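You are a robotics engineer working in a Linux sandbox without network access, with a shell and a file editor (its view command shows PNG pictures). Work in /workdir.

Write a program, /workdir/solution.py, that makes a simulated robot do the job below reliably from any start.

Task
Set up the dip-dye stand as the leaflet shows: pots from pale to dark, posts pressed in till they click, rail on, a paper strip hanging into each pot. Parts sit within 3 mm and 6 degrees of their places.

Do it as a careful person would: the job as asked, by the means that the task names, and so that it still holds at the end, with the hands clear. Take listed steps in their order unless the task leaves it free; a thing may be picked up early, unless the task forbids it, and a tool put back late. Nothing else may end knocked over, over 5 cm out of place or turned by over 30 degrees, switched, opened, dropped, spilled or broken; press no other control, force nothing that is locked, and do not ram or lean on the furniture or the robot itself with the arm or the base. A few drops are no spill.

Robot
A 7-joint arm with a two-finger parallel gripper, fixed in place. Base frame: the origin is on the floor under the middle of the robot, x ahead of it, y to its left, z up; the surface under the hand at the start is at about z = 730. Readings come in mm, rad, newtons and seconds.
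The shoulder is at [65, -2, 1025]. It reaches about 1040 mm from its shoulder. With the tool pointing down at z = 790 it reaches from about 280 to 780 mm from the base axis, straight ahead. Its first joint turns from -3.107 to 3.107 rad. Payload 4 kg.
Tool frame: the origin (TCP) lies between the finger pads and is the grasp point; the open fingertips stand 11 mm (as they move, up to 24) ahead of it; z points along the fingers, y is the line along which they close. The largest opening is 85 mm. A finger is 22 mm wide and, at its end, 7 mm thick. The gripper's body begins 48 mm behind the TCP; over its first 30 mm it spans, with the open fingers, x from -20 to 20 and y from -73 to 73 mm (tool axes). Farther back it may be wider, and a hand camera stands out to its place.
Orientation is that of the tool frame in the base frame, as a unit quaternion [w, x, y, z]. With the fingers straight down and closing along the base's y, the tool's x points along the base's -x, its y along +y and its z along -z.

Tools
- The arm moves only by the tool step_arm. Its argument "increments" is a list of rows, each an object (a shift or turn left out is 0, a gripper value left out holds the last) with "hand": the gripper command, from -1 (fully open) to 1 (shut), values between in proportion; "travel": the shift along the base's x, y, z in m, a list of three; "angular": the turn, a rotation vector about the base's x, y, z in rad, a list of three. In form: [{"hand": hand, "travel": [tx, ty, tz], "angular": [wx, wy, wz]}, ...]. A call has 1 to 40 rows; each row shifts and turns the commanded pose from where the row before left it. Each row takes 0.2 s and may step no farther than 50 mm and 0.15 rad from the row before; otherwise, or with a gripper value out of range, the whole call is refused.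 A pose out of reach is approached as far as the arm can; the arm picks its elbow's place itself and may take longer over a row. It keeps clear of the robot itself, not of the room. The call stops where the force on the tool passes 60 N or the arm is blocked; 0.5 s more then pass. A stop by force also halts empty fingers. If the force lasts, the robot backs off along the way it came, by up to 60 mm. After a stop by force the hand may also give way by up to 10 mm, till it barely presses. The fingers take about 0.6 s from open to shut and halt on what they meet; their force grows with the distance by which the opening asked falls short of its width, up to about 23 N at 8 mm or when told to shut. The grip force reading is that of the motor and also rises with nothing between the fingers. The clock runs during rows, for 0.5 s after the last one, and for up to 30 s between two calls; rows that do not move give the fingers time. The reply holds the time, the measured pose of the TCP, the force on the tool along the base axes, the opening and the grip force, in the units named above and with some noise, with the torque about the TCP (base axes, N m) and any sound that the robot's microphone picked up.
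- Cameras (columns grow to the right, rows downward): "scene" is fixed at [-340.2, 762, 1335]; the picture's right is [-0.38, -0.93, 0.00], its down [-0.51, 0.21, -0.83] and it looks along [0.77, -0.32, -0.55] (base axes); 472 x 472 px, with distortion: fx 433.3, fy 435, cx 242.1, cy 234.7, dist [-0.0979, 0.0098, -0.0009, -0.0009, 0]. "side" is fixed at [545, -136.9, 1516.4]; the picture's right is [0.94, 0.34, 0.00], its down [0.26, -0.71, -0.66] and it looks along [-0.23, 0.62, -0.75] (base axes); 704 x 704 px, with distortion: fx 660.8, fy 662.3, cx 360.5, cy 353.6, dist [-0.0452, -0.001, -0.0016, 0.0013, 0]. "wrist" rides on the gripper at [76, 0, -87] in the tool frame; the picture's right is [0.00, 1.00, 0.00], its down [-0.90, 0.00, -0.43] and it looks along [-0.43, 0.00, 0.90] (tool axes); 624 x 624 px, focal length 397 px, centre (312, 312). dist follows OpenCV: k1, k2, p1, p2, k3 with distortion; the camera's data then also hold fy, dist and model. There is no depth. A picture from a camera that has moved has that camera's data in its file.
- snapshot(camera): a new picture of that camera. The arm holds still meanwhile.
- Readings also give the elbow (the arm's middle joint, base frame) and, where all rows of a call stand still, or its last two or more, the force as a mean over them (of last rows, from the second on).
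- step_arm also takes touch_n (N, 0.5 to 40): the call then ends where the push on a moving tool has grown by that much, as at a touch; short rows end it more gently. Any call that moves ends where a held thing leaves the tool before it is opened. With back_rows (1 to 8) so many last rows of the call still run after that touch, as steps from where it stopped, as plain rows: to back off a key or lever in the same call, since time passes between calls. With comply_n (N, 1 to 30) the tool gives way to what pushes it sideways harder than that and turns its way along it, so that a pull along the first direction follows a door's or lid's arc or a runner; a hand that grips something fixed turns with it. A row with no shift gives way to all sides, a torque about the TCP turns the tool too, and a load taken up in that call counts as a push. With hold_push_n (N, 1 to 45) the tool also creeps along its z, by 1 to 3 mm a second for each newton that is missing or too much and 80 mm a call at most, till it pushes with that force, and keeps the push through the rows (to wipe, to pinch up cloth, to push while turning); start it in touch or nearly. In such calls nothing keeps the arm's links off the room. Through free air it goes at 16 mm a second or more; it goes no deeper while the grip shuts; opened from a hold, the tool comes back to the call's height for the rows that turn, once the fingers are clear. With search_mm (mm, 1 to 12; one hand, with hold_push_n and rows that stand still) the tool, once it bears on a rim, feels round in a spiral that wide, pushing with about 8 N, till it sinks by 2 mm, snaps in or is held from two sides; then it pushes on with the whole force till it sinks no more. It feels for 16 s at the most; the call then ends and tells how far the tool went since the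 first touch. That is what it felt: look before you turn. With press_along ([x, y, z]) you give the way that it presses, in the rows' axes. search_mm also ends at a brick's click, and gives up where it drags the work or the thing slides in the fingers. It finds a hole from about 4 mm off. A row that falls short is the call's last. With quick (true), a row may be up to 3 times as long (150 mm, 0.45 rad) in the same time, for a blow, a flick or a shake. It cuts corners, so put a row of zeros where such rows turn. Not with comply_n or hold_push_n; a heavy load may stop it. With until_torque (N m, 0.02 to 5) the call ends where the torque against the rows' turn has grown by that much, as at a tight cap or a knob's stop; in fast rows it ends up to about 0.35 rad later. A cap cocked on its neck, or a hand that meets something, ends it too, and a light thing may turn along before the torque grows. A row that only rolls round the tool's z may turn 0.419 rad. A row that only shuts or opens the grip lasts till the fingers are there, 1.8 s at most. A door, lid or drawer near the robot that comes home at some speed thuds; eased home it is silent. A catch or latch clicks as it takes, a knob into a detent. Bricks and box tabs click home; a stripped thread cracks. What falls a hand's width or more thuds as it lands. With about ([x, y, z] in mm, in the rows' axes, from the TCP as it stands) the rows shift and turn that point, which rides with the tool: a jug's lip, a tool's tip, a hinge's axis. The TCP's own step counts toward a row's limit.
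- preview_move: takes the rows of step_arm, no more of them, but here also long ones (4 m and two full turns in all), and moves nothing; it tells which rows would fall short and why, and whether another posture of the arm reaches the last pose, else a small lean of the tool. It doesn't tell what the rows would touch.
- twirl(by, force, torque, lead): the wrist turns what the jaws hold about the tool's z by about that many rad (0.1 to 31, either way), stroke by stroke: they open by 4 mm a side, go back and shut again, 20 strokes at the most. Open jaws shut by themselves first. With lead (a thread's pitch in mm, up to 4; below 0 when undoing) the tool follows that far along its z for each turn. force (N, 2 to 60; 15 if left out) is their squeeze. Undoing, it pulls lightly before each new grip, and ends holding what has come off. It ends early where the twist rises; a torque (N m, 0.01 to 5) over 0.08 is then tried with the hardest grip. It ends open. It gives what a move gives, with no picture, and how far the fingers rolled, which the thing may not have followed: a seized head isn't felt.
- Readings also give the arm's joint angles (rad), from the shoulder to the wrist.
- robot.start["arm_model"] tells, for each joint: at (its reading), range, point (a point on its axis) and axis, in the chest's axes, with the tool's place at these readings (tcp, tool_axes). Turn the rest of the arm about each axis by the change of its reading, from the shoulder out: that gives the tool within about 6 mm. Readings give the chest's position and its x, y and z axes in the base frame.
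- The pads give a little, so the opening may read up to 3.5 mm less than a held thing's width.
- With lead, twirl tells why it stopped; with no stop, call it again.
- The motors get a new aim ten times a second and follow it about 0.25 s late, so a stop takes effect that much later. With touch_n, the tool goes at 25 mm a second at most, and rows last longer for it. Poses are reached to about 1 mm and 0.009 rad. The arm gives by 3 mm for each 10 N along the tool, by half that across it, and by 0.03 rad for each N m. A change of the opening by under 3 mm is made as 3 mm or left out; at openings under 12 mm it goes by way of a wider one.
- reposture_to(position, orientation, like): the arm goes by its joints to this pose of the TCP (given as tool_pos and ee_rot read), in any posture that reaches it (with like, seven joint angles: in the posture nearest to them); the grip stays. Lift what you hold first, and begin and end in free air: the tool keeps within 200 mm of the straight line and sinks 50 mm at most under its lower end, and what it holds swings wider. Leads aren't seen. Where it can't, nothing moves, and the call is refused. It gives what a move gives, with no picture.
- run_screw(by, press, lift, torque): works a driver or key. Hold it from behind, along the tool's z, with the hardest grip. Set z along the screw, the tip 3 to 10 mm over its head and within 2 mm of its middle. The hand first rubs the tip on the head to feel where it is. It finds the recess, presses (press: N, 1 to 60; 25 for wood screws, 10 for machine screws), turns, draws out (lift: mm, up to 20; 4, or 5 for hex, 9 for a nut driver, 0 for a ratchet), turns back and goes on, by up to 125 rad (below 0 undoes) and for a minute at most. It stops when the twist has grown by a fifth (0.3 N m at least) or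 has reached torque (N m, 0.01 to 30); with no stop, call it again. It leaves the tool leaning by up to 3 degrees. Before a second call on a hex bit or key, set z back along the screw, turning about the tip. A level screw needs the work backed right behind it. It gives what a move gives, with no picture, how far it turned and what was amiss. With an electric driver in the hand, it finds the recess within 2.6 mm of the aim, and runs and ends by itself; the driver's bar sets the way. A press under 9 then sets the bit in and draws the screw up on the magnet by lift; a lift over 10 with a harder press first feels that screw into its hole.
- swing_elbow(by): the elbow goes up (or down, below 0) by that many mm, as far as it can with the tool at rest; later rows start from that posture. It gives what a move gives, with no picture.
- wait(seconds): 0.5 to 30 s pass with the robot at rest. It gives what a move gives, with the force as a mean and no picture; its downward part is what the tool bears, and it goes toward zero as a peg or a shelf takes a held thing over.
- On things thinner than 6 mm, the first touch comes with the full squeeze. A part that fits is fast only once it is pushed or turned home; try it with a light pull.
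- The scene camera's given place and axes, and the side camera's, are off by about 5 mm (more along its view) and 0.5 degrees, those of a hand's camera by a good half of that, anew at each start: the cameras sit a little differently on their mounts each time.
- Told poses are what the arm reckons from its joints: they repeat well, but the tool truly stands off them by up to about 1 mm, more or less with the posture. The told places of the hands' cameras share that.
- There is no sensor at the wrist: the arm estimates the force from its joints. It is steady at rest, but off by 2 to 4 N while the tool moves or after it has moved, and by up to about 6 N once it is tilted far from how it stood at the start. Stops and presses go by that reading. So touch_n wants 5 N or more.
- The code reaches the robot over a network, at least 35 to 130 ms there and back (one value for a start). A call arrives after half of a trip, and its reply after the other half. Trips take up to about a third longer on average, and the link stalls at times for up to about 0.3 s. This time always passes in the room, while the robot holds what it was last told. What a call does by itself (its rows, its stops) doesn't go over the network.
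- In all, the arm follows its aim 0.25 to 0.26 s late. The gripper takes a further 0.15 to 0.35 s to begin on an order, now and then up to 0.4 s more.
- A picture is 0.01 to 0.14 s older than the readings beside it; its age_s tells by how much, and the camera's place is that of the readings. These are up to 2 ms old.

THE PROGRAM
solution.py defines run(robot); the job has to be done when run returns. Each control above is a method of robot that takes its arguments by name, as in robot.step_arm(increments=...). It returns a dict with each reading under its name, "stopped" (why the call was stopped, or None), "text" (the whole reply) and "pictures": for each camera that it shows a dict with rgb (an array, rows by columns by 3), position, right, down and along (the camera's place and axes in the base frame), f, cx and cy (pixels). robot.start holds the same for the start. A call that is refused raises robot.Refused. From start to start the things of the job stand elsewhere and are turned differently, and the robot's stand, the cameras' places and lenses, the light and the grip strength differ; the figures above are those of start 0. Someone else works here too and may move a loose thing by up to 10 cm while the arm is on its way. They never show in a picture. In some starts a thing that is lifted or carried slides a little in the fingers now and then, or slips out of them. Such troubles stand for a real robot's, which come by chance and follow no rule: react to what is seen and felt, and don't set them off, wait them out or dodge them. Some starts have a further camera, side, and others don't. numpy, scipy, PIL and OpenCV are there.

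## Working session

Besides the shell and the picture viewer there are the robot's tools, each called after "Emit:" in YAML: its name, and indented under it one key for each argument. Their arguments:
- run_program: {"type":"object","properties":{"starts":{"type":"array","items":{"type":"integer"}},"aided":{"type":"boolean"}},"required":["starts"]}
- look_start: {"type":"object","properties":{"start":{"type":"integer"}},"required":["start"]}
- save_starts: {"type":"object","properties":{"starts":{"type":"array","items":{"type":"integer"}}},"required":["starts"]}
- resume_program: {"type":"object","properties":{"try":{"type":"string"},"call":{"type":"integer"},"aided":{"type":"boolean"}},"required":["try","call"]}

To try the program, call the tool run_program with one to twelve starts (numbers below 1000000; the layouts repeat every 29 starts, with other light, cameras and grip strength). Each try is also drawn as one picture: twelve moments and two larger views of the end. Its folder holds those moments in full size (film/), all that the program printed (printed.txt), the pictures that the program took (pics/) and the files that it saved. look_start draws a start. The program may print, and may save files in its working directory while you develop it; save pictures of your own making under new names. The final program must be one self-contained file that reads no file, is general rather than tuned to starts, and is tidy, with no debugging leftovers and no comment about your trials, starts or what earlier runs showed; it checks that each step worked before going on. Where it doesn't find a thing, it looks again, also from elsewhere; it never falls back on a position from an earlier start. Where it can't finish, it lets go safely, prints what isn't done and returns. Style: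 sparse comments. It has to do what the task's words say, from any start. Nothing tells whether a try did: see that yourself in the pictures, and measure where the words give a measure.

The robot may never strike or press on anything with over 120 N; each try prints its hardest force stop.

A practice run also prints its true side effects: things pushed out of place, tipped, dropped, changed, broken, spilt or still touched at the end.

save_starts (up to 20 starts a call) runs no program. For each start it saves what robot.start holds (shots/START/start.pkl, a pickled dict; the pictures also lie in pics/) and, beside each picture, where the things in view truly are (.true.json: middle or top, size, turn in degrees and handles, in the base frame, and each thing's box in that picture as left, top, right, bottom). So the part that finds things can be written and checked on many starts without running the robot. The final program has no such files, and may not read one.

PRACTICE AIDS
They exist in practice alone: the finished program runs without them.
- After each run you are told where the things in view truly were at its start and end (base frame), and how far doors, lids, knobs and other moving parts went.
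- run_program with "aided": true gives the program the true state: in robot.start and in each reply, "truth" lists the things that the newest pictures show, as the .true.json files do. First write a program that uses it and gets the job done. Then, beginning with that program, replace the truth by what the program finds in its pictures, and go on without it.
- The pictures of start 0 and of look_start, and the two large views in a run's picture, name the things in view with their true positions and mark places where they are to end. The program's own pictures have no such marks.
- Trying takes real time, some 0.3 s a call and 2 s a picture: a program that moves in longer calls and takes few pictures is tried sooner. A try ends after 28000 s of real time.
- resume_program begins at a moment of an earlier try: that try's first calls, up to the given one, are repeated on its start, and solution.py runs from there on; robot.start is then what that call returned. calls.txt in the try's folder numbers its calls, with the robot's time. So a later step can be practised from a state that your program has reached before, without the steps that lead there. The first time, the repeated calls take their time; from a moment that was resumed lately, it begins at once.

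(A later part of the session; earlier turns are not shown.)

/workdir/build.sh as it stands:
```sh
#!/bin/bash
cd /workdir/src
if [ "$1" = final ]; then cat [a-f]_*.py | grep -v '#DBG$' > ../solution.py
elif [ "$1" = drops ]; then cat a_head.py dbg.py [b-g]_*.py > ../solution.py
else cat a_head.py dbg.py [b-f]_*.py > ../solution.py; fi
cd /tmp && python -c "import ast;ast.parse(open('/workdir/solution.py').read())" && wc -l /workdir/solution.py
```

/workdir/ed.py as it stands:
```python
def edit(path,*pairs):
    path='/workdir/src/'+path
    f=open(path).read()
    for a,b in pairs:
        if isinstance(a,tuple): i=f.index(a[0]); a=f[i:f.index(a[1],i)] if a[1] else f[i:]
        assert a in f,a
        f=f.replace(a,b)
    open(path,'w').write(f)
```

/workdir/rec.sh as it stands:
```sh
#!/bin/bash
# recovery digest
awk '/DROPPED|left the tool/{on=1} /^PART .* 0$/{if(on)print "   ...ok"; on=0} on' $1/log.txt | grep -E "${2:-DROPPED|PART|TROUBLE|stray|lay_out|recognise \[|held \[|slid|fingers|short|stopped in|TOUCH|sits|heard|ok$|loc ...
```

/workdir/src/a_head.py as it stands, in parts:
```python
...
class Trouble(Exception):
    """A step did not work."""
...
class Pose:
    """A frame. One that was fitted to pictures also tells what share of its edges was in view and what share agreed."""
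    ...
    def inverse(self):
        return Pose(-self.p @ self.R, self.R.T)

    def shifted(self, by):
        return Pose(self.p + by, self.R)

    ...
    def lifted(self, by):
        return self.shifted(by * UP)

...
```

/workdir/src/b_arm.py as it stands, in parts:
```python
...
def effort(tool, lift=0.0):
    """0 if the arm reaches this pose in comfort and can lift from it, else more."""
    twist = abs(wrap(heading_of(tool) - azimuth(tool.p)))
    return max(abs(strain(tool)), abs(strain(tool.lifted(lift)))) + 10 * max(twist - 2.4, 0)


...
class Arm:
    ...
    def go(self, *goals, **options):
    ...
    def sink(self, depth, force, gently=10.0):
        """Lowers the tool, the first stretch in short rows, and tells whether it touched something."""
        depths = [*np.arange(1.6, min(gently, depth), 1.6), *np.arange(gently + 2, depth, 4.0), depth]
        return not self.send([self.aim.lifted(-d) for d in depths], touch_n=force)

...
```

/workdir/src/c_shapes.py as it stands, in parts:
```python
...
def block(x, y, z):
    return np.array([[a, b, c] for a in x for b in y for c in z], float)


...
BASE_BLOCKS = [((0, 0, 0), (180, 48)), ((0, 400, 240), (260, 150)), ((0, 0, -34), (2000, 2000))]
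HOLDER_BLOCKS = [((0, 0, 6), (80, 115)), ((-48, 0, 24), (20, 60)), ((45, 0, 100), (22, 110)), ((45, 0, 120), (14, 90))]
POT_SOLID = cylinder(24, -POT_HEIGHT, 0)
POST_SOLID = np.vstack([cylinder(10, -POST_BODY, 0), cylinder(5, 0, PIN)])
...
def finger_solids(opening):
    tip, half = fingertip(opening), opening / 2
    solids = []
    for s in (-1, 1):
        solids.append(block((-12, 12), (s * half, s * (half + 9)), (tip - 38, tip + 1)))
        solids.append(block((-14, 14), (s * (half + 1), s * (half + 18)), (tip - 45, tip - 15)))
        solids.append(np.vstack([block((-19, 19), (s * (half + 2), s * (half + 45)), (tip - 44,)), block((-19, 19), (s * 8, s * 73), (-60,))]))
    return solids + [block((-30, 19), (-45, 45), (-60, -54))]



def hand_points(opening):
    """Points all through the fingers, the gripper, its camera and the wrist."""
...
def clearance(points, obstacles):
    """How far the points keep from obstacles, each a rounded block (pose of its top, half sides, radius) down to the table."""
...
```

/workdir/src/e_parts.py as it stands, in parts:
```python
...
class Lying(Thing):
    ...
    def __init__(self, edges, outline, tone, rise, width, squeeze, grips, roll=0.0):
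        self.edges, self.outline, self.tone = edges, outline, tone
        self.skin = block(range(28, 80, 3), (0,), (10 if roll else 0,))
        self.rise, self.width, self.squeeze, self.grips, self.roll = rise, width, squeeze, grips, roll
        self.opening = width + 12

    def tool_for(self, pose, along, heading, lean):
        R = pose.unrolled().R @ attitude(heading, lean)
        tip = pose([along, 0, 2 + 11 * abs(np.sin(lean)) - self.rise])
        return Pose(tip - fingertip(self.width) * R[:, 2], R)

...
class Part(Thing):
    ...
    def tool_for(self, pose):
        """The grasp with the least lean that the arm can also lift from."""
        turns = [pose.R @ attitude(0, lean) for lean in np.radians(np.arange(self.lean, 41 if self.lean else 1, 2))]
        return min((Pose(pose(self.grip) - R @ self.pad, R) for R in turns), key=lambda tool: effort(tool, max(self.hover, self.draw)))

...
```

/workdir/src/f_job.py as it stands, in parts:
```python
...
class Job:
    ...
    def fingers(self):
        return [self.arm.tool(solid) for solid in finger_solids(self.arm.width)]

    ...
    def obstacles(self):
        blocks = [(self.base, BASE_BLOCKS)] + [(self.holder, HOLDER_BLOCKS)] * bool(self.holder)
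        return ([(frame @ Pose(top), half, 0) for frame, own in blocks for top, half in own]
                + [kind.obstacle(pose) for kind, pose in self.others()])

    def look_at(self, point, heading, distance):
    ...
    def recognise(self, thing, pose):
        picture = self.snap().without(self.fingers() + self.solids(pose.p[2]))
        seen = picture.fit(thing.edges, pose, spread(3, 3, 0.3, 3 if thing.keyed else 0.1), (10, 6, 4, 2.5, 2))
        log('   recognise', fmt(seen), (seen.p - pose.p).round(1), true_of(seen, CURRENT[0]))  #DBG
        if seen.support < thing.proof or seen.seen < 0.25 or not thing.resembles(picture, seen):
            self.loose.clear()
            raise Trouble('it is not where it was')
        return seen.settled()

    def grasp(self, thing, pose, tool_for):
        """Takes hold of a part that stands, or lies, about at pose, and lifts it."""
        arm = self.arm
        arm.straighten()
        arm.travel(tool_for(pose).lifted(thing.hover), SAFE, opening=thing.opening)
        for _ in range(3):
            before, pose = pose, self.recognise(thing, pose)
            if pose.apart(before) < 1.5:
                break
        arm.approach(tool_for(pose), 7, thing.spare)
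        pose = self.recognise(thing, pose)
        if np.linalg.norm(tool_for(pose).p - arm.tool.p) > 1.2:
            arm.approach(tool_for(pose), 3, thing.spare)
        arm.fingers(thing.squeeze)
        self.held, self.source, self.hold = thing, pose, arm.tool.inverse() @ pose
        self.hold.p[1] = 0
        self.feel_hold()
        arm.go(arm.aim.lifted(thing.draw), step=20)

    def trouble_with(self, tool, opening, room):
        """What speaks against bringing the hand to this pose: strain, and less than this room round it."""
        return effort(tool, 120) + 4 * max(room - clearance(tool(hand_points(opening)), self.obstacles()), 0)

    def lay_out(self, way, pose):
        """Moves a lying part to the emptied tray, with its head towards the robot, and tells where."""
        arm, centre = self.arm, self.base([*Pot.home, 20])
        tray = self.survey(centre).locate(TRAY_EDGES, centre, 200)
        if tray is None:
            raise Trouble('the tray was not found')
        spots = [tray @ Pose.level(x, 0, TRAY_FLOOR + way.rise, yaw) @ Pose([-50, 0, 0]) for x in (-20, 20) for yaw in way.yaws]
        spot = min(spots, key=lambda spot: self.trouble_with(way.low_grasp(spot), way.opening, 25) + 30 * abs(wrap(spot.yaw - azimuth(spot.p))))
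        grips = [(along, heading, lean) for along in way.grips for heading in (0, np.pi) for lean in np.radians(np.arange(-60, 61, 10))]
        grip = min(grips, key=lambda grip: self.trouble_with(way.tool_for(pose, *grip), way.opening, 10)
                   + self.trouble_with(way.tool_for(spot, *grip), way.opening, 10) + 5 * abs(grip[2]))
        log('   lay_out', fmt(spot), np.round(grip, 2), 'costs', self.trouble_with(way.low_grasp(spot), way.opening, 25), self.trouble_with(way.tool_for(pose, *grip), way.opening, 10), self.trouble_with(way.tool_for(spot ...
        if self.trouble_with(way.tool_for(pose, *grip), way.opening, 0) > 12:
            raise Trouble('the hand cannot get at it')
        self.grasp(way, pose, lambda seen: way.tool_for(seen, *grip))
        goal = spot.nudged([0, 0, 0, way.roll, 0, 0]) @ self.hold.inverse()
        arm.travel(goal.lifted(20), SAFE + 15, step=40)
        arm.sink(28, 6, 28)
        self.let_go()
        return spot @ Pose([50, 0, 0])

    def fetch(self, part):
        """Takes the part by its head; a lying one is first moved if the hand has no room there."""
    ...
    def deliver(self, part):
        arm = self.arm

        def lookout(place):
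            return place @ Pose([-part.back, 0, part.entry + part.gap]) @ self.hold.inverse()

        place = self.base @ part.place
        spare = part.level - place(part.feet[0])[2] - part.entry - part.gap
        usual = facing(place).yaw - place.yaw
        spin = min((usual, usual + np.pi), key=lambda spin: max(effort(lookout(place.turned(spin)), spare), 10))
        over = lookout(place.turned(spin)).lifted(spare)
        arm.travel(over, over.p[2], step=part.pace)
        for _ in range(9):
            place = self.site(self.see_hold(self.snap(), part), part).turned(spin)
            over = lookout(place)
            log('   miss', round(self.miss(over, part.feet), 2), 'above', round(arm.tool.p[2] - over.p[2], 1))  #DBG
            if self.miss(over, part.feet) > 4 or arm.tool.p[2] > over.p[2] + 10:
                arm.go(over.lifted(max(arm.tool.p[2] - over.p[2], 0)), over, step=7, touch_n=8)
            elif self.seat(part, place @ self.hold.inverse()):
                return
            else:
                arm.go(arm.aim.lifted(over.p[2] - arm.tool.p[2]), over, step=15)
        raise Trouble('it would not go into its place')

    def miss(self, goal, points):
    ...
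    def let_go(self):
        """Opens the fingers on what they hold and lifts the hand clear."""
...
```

```bash
cd /workdir && cat src/d_vision.py; ls runs | tail -30; ls src
```

```text
class Views:
    """Pictures of one scene, searched and fitted together."""

    def __init__(self, pictures):
        self.pictures = pictures

    def search(self, edges, centre, radius, yaws=(0.0,), cell=2.0, count=1):
        """The level poses within radius of centre at which the picture best shows these edges."""
        size = int(np.linalg.norm(edges[:, :2], axis=1).max() / cell) + 2
        n = fft.next_fast_len(2 * (int(radius / cell) + size) + 1)
        offsets = (np.arange(n) - n // 2) * cell
        xs, ys = centre[0] + offsets, centre[1] + offsets
        layers = np.round(edges[:, 2] / 4) * 4
        fields = {z: fft.fft2(np.mean([picture.edge_field(xs, ys, centre[2] + edges[layers == z, 2].mean())
                                       for picture in self.pictures], axis=0)) for z in set(layers)}
        best, best_yaw = np.zeros((n, n)), np.zeros((n, n))
        for yaw in yaws:
            spin, total = turn(yaw * UP), 0
            for z, field in fields.items():
                part = edges[layers == z]
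                cells = np.round(part[:, :3] @ spin.T / cell).astype(int) % n
                outs = part[:, 6:9] @ spin.T
                stamp = np.zeros((n, n), np.complex64)
                np.add.at(stamp, (cells[:, 1], cells[:, 0]), (outs[:, 0] + 1j * outs[:, 1]) ** 2)
                total = total + field * fft.fft2(stamp).conj()
            score = fft.ifft2(total).real / len(edges)
            best_yaw[score > best] = yaw
            best = np.maximum(best, score)
        best[np.hypot(offsets[None], offsets[:, None]) > radius] = 0
        found = []
        for _ in range(count):
            i, j = np.unravel_index(best.argmax(), best.shape)
            if best[i, j] < 0.1:
                break
            found.append((best[i, j], Pose.level(xs[j], ys[i], centre[2], best_yaw[i, j])))
            best[np.hypot(xs[None] - xs[j], ys[:, None] - ys[i]) < 20] = 0
        return found

    def fit(self, shape, pose, spread, reaches=(6, 4, 2.5, 2)):
        """Refines pose against the edges; spread is how far each of its own six axes may be off."""
        step, stiffness = np.zeros(6), np.diag(1 / np.square(spread))
        for reach in reaches:
            now = pose.nudged(step)
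            edges = [shape(now.inverse()(picture.camera.p)) if callable(shape) else shape for picture in self.pictures]
            measured = [picture.measure(own, now, reach) for picture, own in zip(self.pictures, edges)]
            points, misfit, slope = map(np.concatenate, zip(*measured))
            ok = np.isfinite(misfit)
            rows = levers(points[ok], slope[ok], now)
            change = robust_solve(rows, misfit[ok], reach, stiffness, step)
            step = step + change
        result = pose.nudged(step)
        close = np.abs(misfit[ok] - rows @ change) < np.hypot(0.8, 0.35 * np.linalg.norm(slope[ok], axis=1))
        result.seen = len(misfit) / sum(map(len, edges))
        result.support = close.sum() / max(len(misfit), 12)
        return result

    def best(self, edges, poses):
        points = np.array([pose(edges[:, :3]) for pose in poses])
        tangents = np.array([edges[:, 3:6] @ pose.R.T for pose in poses])
        return poses[np.argmax(sum(picture.agreement(points, tangents) for picture in self.pictures))]

    def strays(self, thing, centre):
        """Poses of the thing in space: what looks like it in one picture, at the depth and slope that suit all."""
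        middle = np.array([thing.middle, 0, 0])
        edges = thing.outline - np.r_[middle, np.zeros(7)]
        for picture in self.pictures:
            eye = picture.camera.p
            for _, flat in picture.search(edges, centre, 170, thing.yaws, count=6):
                ray = flat.p - eye
                side = np.cross(ray, flat.R[:, 0])
                slopes = [turn(slope * side / np.linalg.norm(side)) @ flat.R for slope in thing.slopes]
                pose = self.best(edges, [Pose(flat.p + ray * dz / ray[2], R) for dz in range(-24, 40, 4) for R in slopes])
                if thing.middle:
                    pose = self.best(edges, [pose.turned(flip).shifted(shift * pose.R[:, 0]) for flip in (0, np.pi) for shift in range(-24, 25, 2)])
                yield self.fit(thing.edges, (pose @ Pose(-middle)).unrolled(), thing.freedom)

    def locate(self, edges, centre, radius):
        """The pose of a large thing on the table near centre, or None."""
        for _, guess in self.search(edges, [*centre[:2], TABLE], radius, np.radians(np.arange(0, 360, 3)), 3.0, 3):
            pose = self.fit(edges, guess, spread(4, 0.5, 0.05, 2))
            log('   locate', round(_, 2), fmt(pose))  #DBG
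            if pose.support > 0.55:
                return pose
        return None


class Picture(Views):
    def __init__(self, data, mount=(0,) * 6, hidden=()):
        axes = np.column_stack([data['right'], data['down'], data['along']])
        self.told = Pose(data['position'], Rotation.from_matrix(axes).as_matrix())
        self.camera = self.told.nudged(np.array(mount, float))
        self.focal = np.array([data['f'], data.get('fy', data['f'])])
        self.centre = np.array([data['cx'], data['cy']]) - 0.5
        self.lens = data.get('dist', np.zeros(5))
        self.rgb = cv2.GaussianBlur(np.asarray(data['rgb'], np.float32), (0, 0), 0.7)
        self.clear = np.zeros(self.rgb.shape[:2], np.uint8)
        self.clear[4:-4, 4:-4] = 1
        self.clear = self.without(hidden).clear

    @property
    def pictures(self):
        return [self]

    def without(self, solids):
        """A copy in which what lies behind these convex solids is masked."""
        other = copy.copy(self)
        other.clear = self.clear.copy()
        vars(other).pop('field', None)
        for solid in solids:
            cv2.fillConvexPoly(other.clear, cv2.convexHull(self.project(solid).round().astype(np.int32)), 0)
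        return other

    def project(self, points):
        local = self.camera.inverse()(points)
        flat = np.clip(local[..., :2] / np.maximum(local[..., 2:], 1.0), -4, 4)
        if np.any(self.lens):
            k1, k2, p1, p2, k3 = self.lens
            x, y = flat[..., 0], flat[..., 1]
            r2 = np.minimum(x * x + y * y, 1.0)
            gain = 1 + r2 * (k1 + r2 * (k2 + r2 * k3))
            flat = np.stack([x * gain + 2 * p1 * x * y + p2 * (r2 + 2 * x * x),
                             y * gain + p1 * (r2 + 2 * y * y) + 2 * p2 * x * y], -1)
        return flat * self.focal + self.centre

    def sample(self, pixels):
        """Colours at a 2D array of pixels, and which of them are in plain view."""
        pixels = pixels.astype(np.float32)
        return (cv2.remap(self.rgb, pixels, None, cv2.INTER_LINEAR, borderMode=cv2.BORDER_REPLICATE),
                cv2.remap(self.clear, pixels, None, cv2.INTER_NEAREST) > 0)

    def colour(self, points):
        rgb, seen = self.sample(self.project(points)[None])
        return np.median(rgb[seen], axis=0) + 1 if seen.mean() > 0.3 else None

    def shows(self, points):
        return self.sample(self.project(points)[None])[1].mean()

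    def edge_field(self, xs, ys, z):
        """The edges as they would lie on a level plane."""
        fine = [np.repeat(v, 2) + np.tile([-0.25, 0.25], len(v)) * (v[1] - v[0]) for v in (xs, ys)]
        grid = np.stack(np.broadcast_arrays(fine[0][None], fine[1][:, None], z), -1)
        rgb, seen = self.sample(self.project(grid))
        return edge_directions(rgb, seen, 1.0, (len(xs), len(ys)))

    def field(self):
        directions = edge_directions(self.rgb, self.clear, 1.5, self.clear.shape[::-1])
        return np.dstack([directions.real, directions.imag])

    def agreement(self, points, tangents):
        """For each row of points, how well the picture's edges run along the tangents there."""
        pixels = self.project(points)
        along = (self.project(points + tangents) - pixels) @ [1, 1j]
        found = cv2.remap(self.field, pixels.astype(np.float32), None, cv2.INTER_LINEAR) @ [1, 1j]
        return -(found * np.exp(-2j * np.angle(along))).real.mean(1)

    def measure(self, edges, pose, reach):
        """For each edge in view: its point, its misfit in pixels (nan if unseen) and that misfit's slope in space."""
        points = pose(edges[:, :3])
        pixels = self.project(points)
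        normal = (self.project(points + 0.1 * edges[:, 3:6] @ pose.R.T) - pixels)[:, ::-1] * [1, -1]
        normal /= np.linalg.norm(normal, axis=1, keepdims=True) + 1e-12
        outward = self.project(points + 0.1 * edges[:, 6:9] @ pose.R.T) - pixels
        normal *= np.where((normal * outward).sum(1) < 0, -1, 1)[:, None]
        ticks = np.arange(-reach - 1.5, reach + 1.6, 0.5)
        rgb, seen = self.sample(pixels[:, None] + ticks[:, None] * normal[:, None])
        middle = len(ticks) // 2
        keep = seen[:, middle - 3:middle + 4].all(1)
        change = (rgb[:, 3:] - rgb[:, :-3]) / (np.sqrt(rgb[:, 3:] + rgb[:, :-3] + 20) / 16)
        strength = np.linalg.norm(change, axis=2) * (edges[:, 9:] * change.sum(2) <= 0) * seen[:, 3:] * seen[:, :-3]
        left, peak, right = strength[:, :-2], strength[:, 1:-1], strength[:, 2:]
        at = ticks[1:-4] + 0.75
        worth = np.where((peak > left) & (peak >= right) & (peak > 7), np.sqrt(peak), 0) * np.exp(-0.5 * (at / reach) ** 2)
        pick = np.arange(len(edges)), worth.argmax(1)
        bend = np.minimum(left[pick] - 2 * peak[pick] + right[pick], -1e-6)
        misfit = np.where(worth[pick] > 0, at[pick[1]] + 0.25 * (left[pick] - right[pick]) / bend, np.nan)
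        local = self.camera.inverse()(points)
        slope = np.column_stack([normal, -(normal * local[:, :2]).sum(1) / local[:, 2]]) * self.focal[0] / local[:, 2:]
        return points[keep], misfit[keep], slope[keep] @ self.camera.R.T


def edge_directions(rgb, seen, blur, size):
    """A picture's edges as complex numbers of twice their direction."""
    tone = np.log(rgb + 25)
    gx, gy = cv2.Sobel(tone, -1, 1, 0), cv2.Sobel(tone, -1, 0, 1)
    tensor = np.dstack([(gx * gx - gy * gy).sum(2), 2 * (gx * gy).sum(2), (gx * gx + gy * gy).sum(2)])
    tensor *= cv2.erode(seen.astype(np.uint8), np.ones((3, 3)))[..., None]
    tensor = cv2.resize(cv2.GaussianBlur(tensor, (0, 0), blur), size, interpolation=cv2.INTER_AREA)
    return (tensor[..., 0] + 1j * tensor[..., 1]) / (tensor[..., 2] + 0.12)


def levers(points, slope, pose):
    local, slope = pose.inverse()(points), slope @ pose.R
    return np.hstack([slope, np.cross(local, slope)])


def robust_solve(rows, misfit, reach, stiffness, so_far):
    change = np.zeros(len(so_far))
    for scale in np.array([0.8, 0.5, 0.35, 0.25, 0.25, 0.25]) * reach:
        weighted = rows.T / (1 + ((misfit - rows @ change) / scale) ** 2) ** 2 / (1 + scale ** 2)
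        change = np.linalg.solve(weighted @ rows + stiffness, weighted @ misfit - stiffness @ so_far)
    return change


def spread(shift, height, tilt, yaw):
    return np.array([shift, shift, height, *np.radians([tilt, tilt, yaw])])


def calibrate(pictures, base):
    """The hand camera's error of mounting, the base's pose and the worst view's support, from views of the base."""
    sigma = np.r_[4, 4, 8, [0.01] * 3, spread(20, 0.3, 0.02, 5), [0.25] * 3 * len(pictures)]
    stiffness, state = np.diag(10 / sigma ** 2), np.zeros(len(sigma))
    for reach in (12, 8, 5, 3, 2, 2):
        rows, misfits, support = [], [], []
        for i, picture in enumerate(pictures):
            own = slice(12 + 3 * i, 15 + 3 * i)
            picture.camera = picture.told.nudged(state[:6])
            pose = base.nudged(state[6:12]).shifted(state[own])
            points, misfit, slope = picture.measure(BASE_EDGES, pose, reach)
            support.append((np.abs(misfit) < 1).sum() / max(len(misfit), 50))
            ok = np.isfinite(misfit)
            part = np.zeros((ok.sum(), len(state)))
            part[:, :6] = -levers(points[ok], slope[ok], picture.camera)
            part[:, 6:12] = levers(points[ok], slope[ok], pose)
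            part[:, own] = slope[ok]
            rows.append(part)
            misfits.append(misfit[ok])
        state += robust_solve(np.vstack(rows), np.concatenate(misfits), reach, stiffness, state)
    return state[:6], base.nudged(state[6:12]), min(support)

022_start56
022_start57
022_start58
022_start60
022_start61
022_start62
023_start100
023_start101
023_start102
023_start103
023_start104
023_start105
023_start106
023_start107
023_start108
023_start109
023_start110
023_start111
024_start63
024_start64
024_start65
024_start66
024_start67
024_start68
024_start69
024_start70
024_start71
024_start72
024_start73
024_start74
a_head.py
b_arm.py
c_shapes.py
d_vision.py
dbg.py
e_parts.py
f_job.py
g_dbg.py
mech.py
```

```bash
cd /workdir && ./rec.sh runs/024_start65 | head -60; echo; ./rec.sh runs/024_start74 | head -50
```

```text
DROPPED the post at the pale end 1 19 [278. -29. 203.]
TROUBLE dropped
PART the post at the pale end 1
 fingers 34.0 w 34.3 0.0 F [-1.7, 0.5, -0.5] [613.5 198.6 959.1] 
 stray 111 0 [613.9 199.7 839.8] yaw -0.00 tilt 0.20 seen 1.00 sup 0.81 0.76 True TRUE rail [614.0, 199.0, 799.0] yaw -39.0 tilt 0
 stray 111 0 [665.3 247.7 839. ] yaw 0.00 tilt 0.11 seen 0.86 sup 0.87 0.83 True TRUE rail [665.0, 248.0, 799.0] yaw -47.0 tilt 0
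 stray 111 0 [613.9 199.7 839.8] yaw -0.00 tilt 0.19 seen 1.00 sup 0.82 0.77 True TRUE rail [614.0, 199.0, 799.0] yaw -39.0 tilt 0
 stray 111 0 [613.9 199.7 839.8] yaw -0.00 tilt 0.20 seen 1.00 sup 0.81 0.76 True TRUE rail [614.0, 199.0, 799.0] yaw -39.0 tilt 0
 stray 111 0 [665.4 247.6 839.2] yaw 0.00 tilt 0.22 seen 0.86 sup 0.87 0.82 True TRUE rail [665.0, 248.0, 799.0] yaw -47.0 tilt 0
 recognise [614. 199.2 837.2] yaw 19.82 tilt 0.12 seen 1.00 sup 0.88 [ 0.1 -0.4 -2.5] TRUE rail [614.0, 199.0, 799.0] yaw -39.0 tilt 0
 recognise [614.1 199.4 837.5] yaw 19.82 tilt 0.08 seen 1.00 sup 0.97 [0.1 0.1 0.3] TRUE rail [614.0, 199.0, 799.0] yaw -39.0 tilt 0
 fingers 0.0 w 17.7 44.0 F [1.1, 1.0, 1.9] [613.6 198.7 830.2] 
 held [292.9 499.1 967.3] yaw 48.56 tilt 0.78 seen 1.00 sup 0.84 [ 0.56 -0.23 1.03] [ 0.43 0.39 -0. ] TRUE rail [292.0, 499.0, 928.0] yaw -10.0 tilt 1
 held [292.2 498.9 867.3] yaw 48.59 tilt 0.38 seen 1.00 sup 0.88 [ 0.07 -0.13 -0.51] [ 0.02 -0.1 -0. ] TRUE rail [292.0, 499.0, 829.0] yaw -10.0 tilt 0
 send 12 {'touch_n': 7} None to [301.2 510. 828.7] F [-1.7, 0.4, 1.3] w 17.7 t 223.2 stopped in row 12: TOUCH
 short -0.7 miss 0.42
 send 12 {'touch_n': 25} None to [301.9 509.8 815.3] F [-1.2, 0.1, 0.1] w 17.7 t 226.1 heard: snap | stopped in row 12: TOUCH
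 fingers 34.0 w 34.3 0.2 F [-1.1, 1.1, 0.4] [302. 510.4 832.2] 
 sits [303.1 511.3 842.3] yaw 48.59 tilt 0.30 seen 1.00 sup 0.93 [-0.01 -0.04 -0.23] [-0. 0.3] TRUE rail [303.0, 511.0, 802.0] yaw -10.0 tilt 0
 ...ok
DROPPED strip 1 1 18 [323. -77. 245.]
TROUBLE dropped
PART strip 1 1
 fingers 40.0 w 40.1 0.0 F [-1.0, -0.6, -0.6] [ 614.7 132.1 1000.9] 
 stray 125 0 [764.9 211.1 852.2] yaw 42.33 tilt 1.11 seen 0.67 sup 0.72 0.65 True TRUE paper [764.0, 213.0, 796.0] yaw -47.0 tilt 0
 stray 125 0 [735.9 185.5 848.5] yaw 42.29 tilt 2.17 seen 0.67 sup 0.72 0.66 True TRUE paper [734.0, 184.0, 796.0] yaw -47.0 tilt 0
 stray 125 0 [672. 128.3 852.2] yaw 43.07 tilt 0.42 seen 0.74 sup 0.83 0.81 True TRUE paper [673.0, 127.0, 796.0] yaw -47.0 tilt 0
 stray 125 0 [702.6 156.7 852. ] yaw 42.83 tilt 1.03 seen 0.65 sup 0.89 0.86 True TRUE paper [703.0, 156.0, 796.0] yaw -47.0 tilt 0
 stray 125 0 [732.8 185.1 852. ] yaw 42.95 tilt 1.51 seen 0.67 sup 0.87 0.81 True TRUE paper [734.0, 184.0, 796.0] yaw -47.0 tilt 0
 stray 125 0 [702.6 156.7 852. ] yaw 42.77 tilt 1.04 seen 0.65 sup 0.89 0.86 True TRUE paper [703.0, 156.0, 796.0] yaw -47.0 tilt 0
 stray 125 0 [763. 213.5 852. ] yaw 43.12 tilt 0.65 seen 0.67 sup 0.82 0.75 True TRUE paper [764.0, 213.0, 796.0] yaw -47.0 tilt 0
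 stray 125 0 [672. 128.3 852.2] yaw 43.02 tilt 0.44 seen 0.74 sup 0.83 0.81 True TRUE paper [673.0, 127.0, 796.0] yaw -47.0 tilt 0
 recognise [672.3 126.7 846.8] yaw 42.99 tilt 0.01 seen 1.00 sup 0.92 [-0.3 1.3 -2.8] TRUE paper [673.0, 127.0, 796.0] yaw -47.0 tilt 0
 recognise [672.8 126.9 847.7] yaw 43.57 tilt 0.06 seen 1.00 sup 0.98 [0.4 0.2 0.9] TRUE paper [673.0, 127.0, 796.0] yaw -47.0 tilt 0
 fingers 21.5 w 26.9 24.2 F [1.9, -0.9, -0.6] [673.3 125.3 857.8] 
 held [342. 477.9 990.1] yaw 48.63 tilt 0.10 seen 1.00 sup 1.00 [ 0.27 -0.11 -0.41] [-0.12 0.04 0.01] TRUE paper [342.0, 478.0, 939.0] yaw -42.0 tilt 0
 short -3.7 miss 0.7
 fingers 40.0 w 40.1 0.1 F [-0.1, -0.6, -0.1] [339.9 478. 879.9] 
 sits [340.6 478.2 873.8] yaw 48.40 tilt 0.01 seen 1.00 sup 0.98 [0.17 1.15 0.04] [-0.04 0.01] TRUE paper [341.0, 479.0, 819.0] yaw -42.0 tilt 0
 ...ok

DROPPED the post at the dark end 2 10 [256. 15. 203.]
TROUBLE dropped
PART the post at the dark end 1
 fingers 34.0 w 34.4 0.1 F [-1.7, -0.2, 0.6] [556. 283.2 958.7] 
 sits [467.2 316.8 842.3] yaw 57.48 tilt 0.22 seen 1.00 sup 0.20 [-2.16 -1.99 0.01] [-0. 0.22] TRUE rail [573.0, 279.0, 799.0] yaw -62.0 tilt 0
 stray 111 0 [571.6 280.1 838.3] yaw -0.00 tilt 0.14 seen 1.00 sup 0.81 0.78 True TRUE rail [573.0, 279.0, 799.0] yaw -62.0 tilt 0
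 stray 111 0 [571.6 280.1 838.3] yaw -0.00 tilt 0.14 seen 1.00 sup 0.81 0.78 True TRUE rail [573.0, 279.0, 799.0] yaw -62.0 tilt 0
 recognise [571.5 279.5 837. ] yaw 28.70 tilt 0.17 seen 1.00 sup 0.88 [-0.2 -0.6 -1.3] TRUE rail [573.0, 279.0, 799.0] yaw -62.0 tilt 0
 recognise [571.9 279.4 838.1] yaw 28.70 tilt 0.13 seen 1.00 sup 0.91 [ 0.4 -0.1 1.1] TRUE rail [573.0, 279.0, 799.0] yaw -62.0 tilt 0
 fingers 0.0 w 18.0 39.8 F [-1.0, -0.3, 0.4] [570.9 278.8 830.7] 
 held [457.8 306.2 965.9] yaw 57.08 tilt 1.18 seen 1.00 sup 0.82 [ 0.11 0.12 -0.19] [ 0.11 -0.98 -0. ] TRUE rail [458.0, 306.0, 928.0] yaw -34.0 tilt 0
 held [458.7 305.9 868.5] yaw 57.57 tilt 0.87 seen 1.00 sup 0.96 [ 0.15 -0.01 0.63] [0.07 1.03 0. ] TRUE rail [459.0, 305.0, 830.0] yaw -34.0 tilt 1
 send 13 {'touch_n': 7} None to [466.8 319.5 828.7] F [-0.6, -0.4, 1.6] w 18.0 t 269.8 stopped in row 13: TOUCH
 short -0.7 miss 0.42
 send 12 {'touch_n': 25} None to [466.6 318.9 815.7] F [-1.4, -1.5, 2.1] w 18.0 t 272.6 heard: snap | stopped in row 11: TOUCH
 fingers 34.0 w 34.4 0.0 F [-0.7, -1.0, 1.1] [466.1 319.3 832.5] 
 sits [467.2 319.8 842. ] yaw 57.52 tilt 0.25 seen 1.00 sup 0.89 [ 0.11 -0.03 -0.28] [0. 0.25] TRUE rail [468.0, 319.0, 802.0] yaw -34.0 tilt 0
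 ...ok
DROPPED strip 3 12 14 [ 0. -0. 243.]
TROUBLE dropped
PART strip 3 1
 fingers 40.0 w 40.0 0.2 F [-1.1, -0.4, 1.6] [331.2 406.5 999.2] 
 sits [329.9 404.9 873.4] yaw 57.28 tilt 0.00 seen 1.00 sup 0.37 [-2.55 -0.86 0.02] [-0.11 0. ] TRUE paper [284.0, 438.0, 819.0] yaw -32.0 tilt 0
 stray 25 2 [434.8 505.7 734.8] yaw -8.30 tilt 4.88 seen 0.67 sup 0.89 0.89 True TRUE paper [488.0, 494.0, 742.0] yaw 171.0 tilt 87
 stray 25 2 [435.3 506.9 730.4] yaw -9.27 tilt 1.45 seen 0.67 sup 0.92 0.91 True TRUE paper [488.0, 494.0, 742.0] yaw 171.0 tilt 87
 locate 0.94 [106.4 666.4 729.4] yaw 135.86 tilt 0.00 seen 1.00 sup 1.00
 lay_out [ 88.4 630.5 746.5] yaw 85.86 tilt 0.00 seen 0.00 sup 0.00 [10. 0. 0.17] costs 45.4077805350762 48.43253895018961 0.0
 recognise [432.8 505. 730.6] yaw -8.10 tilt 1.44 seen 1.00 sup 0.24 [-2.4 -1.8 0.2] TRUE paper [488.0, 494.0, 742.0] yaw 171.0 tilt 87
TROUBLE it is not where it was
PART strip 3 2
 sits [326.8 406.9 873.5] yaw 57.09 tilt 0.00 seen 1.00 sup 0.35 [-2.53 2.34 0. ] [-0.3 0. ] TRUE paper [284.0, 438.0, 819.0] yaw -32.0 tilt 0
 stray 25 2 [435.5 503.6 741.1] yaw -8.00 tilt 5.74 seen 0.67 sup 0.86 0.75 True TRUE paper [488.0, 494.0, 742.0] yaw 171.0 tilt 87
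 stray 25 2 [435. 503.4 741.7] yaw -7.83 tilt 6.17 seen 0.67 sup 0.86 0.75 True TRUE paper [488.0, 494.0, 742.0] yaw 171.0 tilt 87
 stray 125 0 [229.1 449. 857.4] yaw 58.05 tilt 0.42 seen 0.57 sup 0.76 0.52 True TRUE paper [237.0, 468.0, 819.0] yaw -32.0 tilt 0
 locate 0.94 [106.1 666.5 729.4] yaw 135.87 tilt 0.00 seen 1.00 sup 1.00
 lay_out [ 88.1 630.6 746.4] yaw 85.87 tilt 0.00 seen 0.00 sup 0.00 [10. 0. 0.17] costs 45.78919007468994 3.0977005503423243 0.0
 recognise [433.8 502.7 743.3] yaw -8.77 tilt 6.17 seen 1.00 sup 0.60 [-1.2 -0.7 1.7] TRUE paper [488.0, 494.0, 742.0] yaw 171.0 tilt 87
 recognise [431.8 502. 742.5] yaw -8.75 tilt 6.14 seen 1.00 sup 0.61 [-2. -0.8 -0.8] TRUE paper [488.0, 494.0, 742.0] yaw 171.0 tilt 87
 fingers 7 w 12.8 23.8 F [-0.7, -0.7, 1.3] [440.4 501.3 757.2] 
 send 18 {'touch_n': 6} None to [ 97.5 636.9 751.1] F [0.0, -1.7, 1.4] w 12.4 t 484.4 stopped in row 16: TOUCH
 fingers 24 w 23.6 0.0 F [-0.8, -0.8, 2.9] [ 98.5 637.5 763.6] 
 stray 25 2 [ 84.1 635.9 749.4] yaw 87.67 tilt 3.20 seen 1.00 sup 0.88 0.85 True TRUE paper [87.0, 689.0, 746.0] yaw -93.0 tilt 87
 stray 25 2 [ 89.5 762.4 742.6] yaw -92.55 tilt 2.83 seen 1.00 sup 0.63 0.6 True TRUE paper [87.0, 689.0, 746.0] yaw -93.0 tilt 87
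 stray 25 2 [ 84.1 635.9 749.6] yaw 87.69 tilt 3.46 seen 1.00 sup 0.88 0.85 True TRUE paper [87.0, 689.0, 746.0] yaw -93.0 tilt 87
 stray 25 2 [ 88.6 742.5 743.1] yaw -92.65 tilt 3.30 seen 1.00 sup 0.58 0.54 True TRUE paper [87.0, 689.0, 746.0] yaw -93.0 tilt 87
 stray 25 2 [ 84.1 635.9 749.6] yaw 87.67 tilt 3.42 seen 1.00 sup 0.88 0.85 True TRUE paper [87.0, 689.0, 746.0] yaw -93.0 tilt 87
 stray 25 2 [ 89.7 765.7 742.8] yaw -92.58 tilt 2.53 seen 1.00 sup 0.61 0.57 True TRUE paper [87.0, 689.0, 746.0] yaw -93.0 tilt 87
 locate 0.93 [109.2 666.2 729.2] yaw 136.76 tilt 0.01 seen 1.00 sup 1.00
 lay_out [ 91.8 630. 746.2] yaw 86.76 tilt 0.01 seen 0.00 sup 0.00 [10. 0. 0.] costs 46.38835827149478 0.0 0.0
 recognise [ 85.2 635. 747.9] yaw 88.21 tilt 3.45 seen 1.00 sup 0.76 [ 1. -0.8 -1.7] TRUE paper [87.0, 689.0, 746.0] yaw -93.0 tilt 87
```

```bash
cd /workdir && python - <<'EOF'
from ed import edit
edit('f_job.py',
("""        blocks = [(self.base, BASE_BLOCKS)] + [(self.holder, HOLDER_BLOCKS)] * bool(self.holder)
""","""        blocks = [(self.base, BASE_BLOCKS)]
        if self.holder:
            blocks.append((self.holder, HOLDER_BLOCKS + [STORED_STRIPS_BLOCK] * (Strip not in self.loose)))
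"""),
("""            self.loose.clear()
            raise Trouble('it is not where it was')""","""            self.loose.pop(type(thing), None)
            raise Trouble('it is not where it was')"""),
("""        if self.trouble_with(way.tool_for(pose, *grip), way.opening, 0) > 12:
""","""        if self.room(way.tool_for(pose, *grip), way.opening) < -3:
"""),
("""    def trouble_with(self, tool, opening, room):
        \"\"\"What speaks against bringing the hand to this pose: strain, and less than this room round it.\"\"\"
        return effort(tool, 120) + 4 * max(room - clearance(tool(hand_points(opening)), self.obstacles()), 0)
""","""    def room(self, tool, opening):
        return clearance(tool(hand_points(opening)), self.obstacles())

    def trouble_with(self, tool, opening, room):
        \"\"\"What speaks against bringing the hand to this pose: strain, and less than this room round it.\"\"\"
        return effort(tool, 120) + 4 * max(room - self.room(tool, opening), 0)
"""),
("""        arm.sink(28, 6, 28)
        self.let_go()
""","""        arm.sink(28, 6, 28)
        arm.fingers(way.opening)
        arm.go(arm.aim.shifted(-30 * arm.aim.R[:, 2]), step=12)
        self.let_go()
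"""),
("""        arm = self.arm

        def lookout(place):
            return place @ Pose([-part.back, 0, part.entry + part.gap]) @ self.hold.inverse()
""","""        arm, gap = self.arm, part.gap

        def lookout(place):
            return place @ Pose([-part.back, 0, part.entry + gap]) @ self.hold.inverse()
"""),
("""part.entry - part.gap
""","""part.entry - gap
"""),
("""            else:
                arm.go(arm.aim.lifted(over.p[2] - arm.tool.p[2]), over, step=15)
""","""            else:
                gap = part.gap if gap < part.gap else 0.6 * part.gap
                over = lookout(place)
                arm.go(arm.aim.lifted(over.p[2] - arm.tool.p[2]), over, step=15)
"""))
edit('c_shapes.py',
(""", ((45, 0, 100), (22, 110)), ((45, 0, 120), (14, 90))]
""",""", ((45, 0, 100), (22, 110))]
STORED_STRIPS_BLOCK = (45, 0, 120), (14, 90)
"""),
("""    return solids + [block((-30, 19), (-45, 45), (-60, -54))]



def""","""    return solids + [block((-30, 19), (-45, 45), (-60, -54))]


def"""))
edit('e_parts.py',("self.opening = width + 12","self.opening = width + 8"))
EOF
./build.sh drops; grep -n "loose" src/f_job.py
```

```text
1325 /workdir/solution.py
12:        self.placed, self.loose, self.lost, self.tried = set(), {}, {}, []
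31:                + [(kind, pose) for kind, poses in self.loose.items() for pose in poses])
36:            blocks.append((self.holder, HOLDER_BLOCKS + [STORED_STRIPS_BLOCK] * (Strip not in self.loose)))
111:        self.loose[type(part)] = []
112:        self.loose[type(part)] = [pose for pose in part.spot(picture, centre, self.holder) if self.is_new(part, pose)]
134:        loose = self.loose.get(type(part), [])
135:        loose.sort(key=lambda pose: (self.failures(part, pose), np.linalg.norm(pose.p - SHOULDER)))
136:        pose = part.choose([pose for pose in loose if self.failures(part, pose) < 2], self.pending())
138:            loose.remove(pose)
160:            self.loose.pop(type(thing), None)
```

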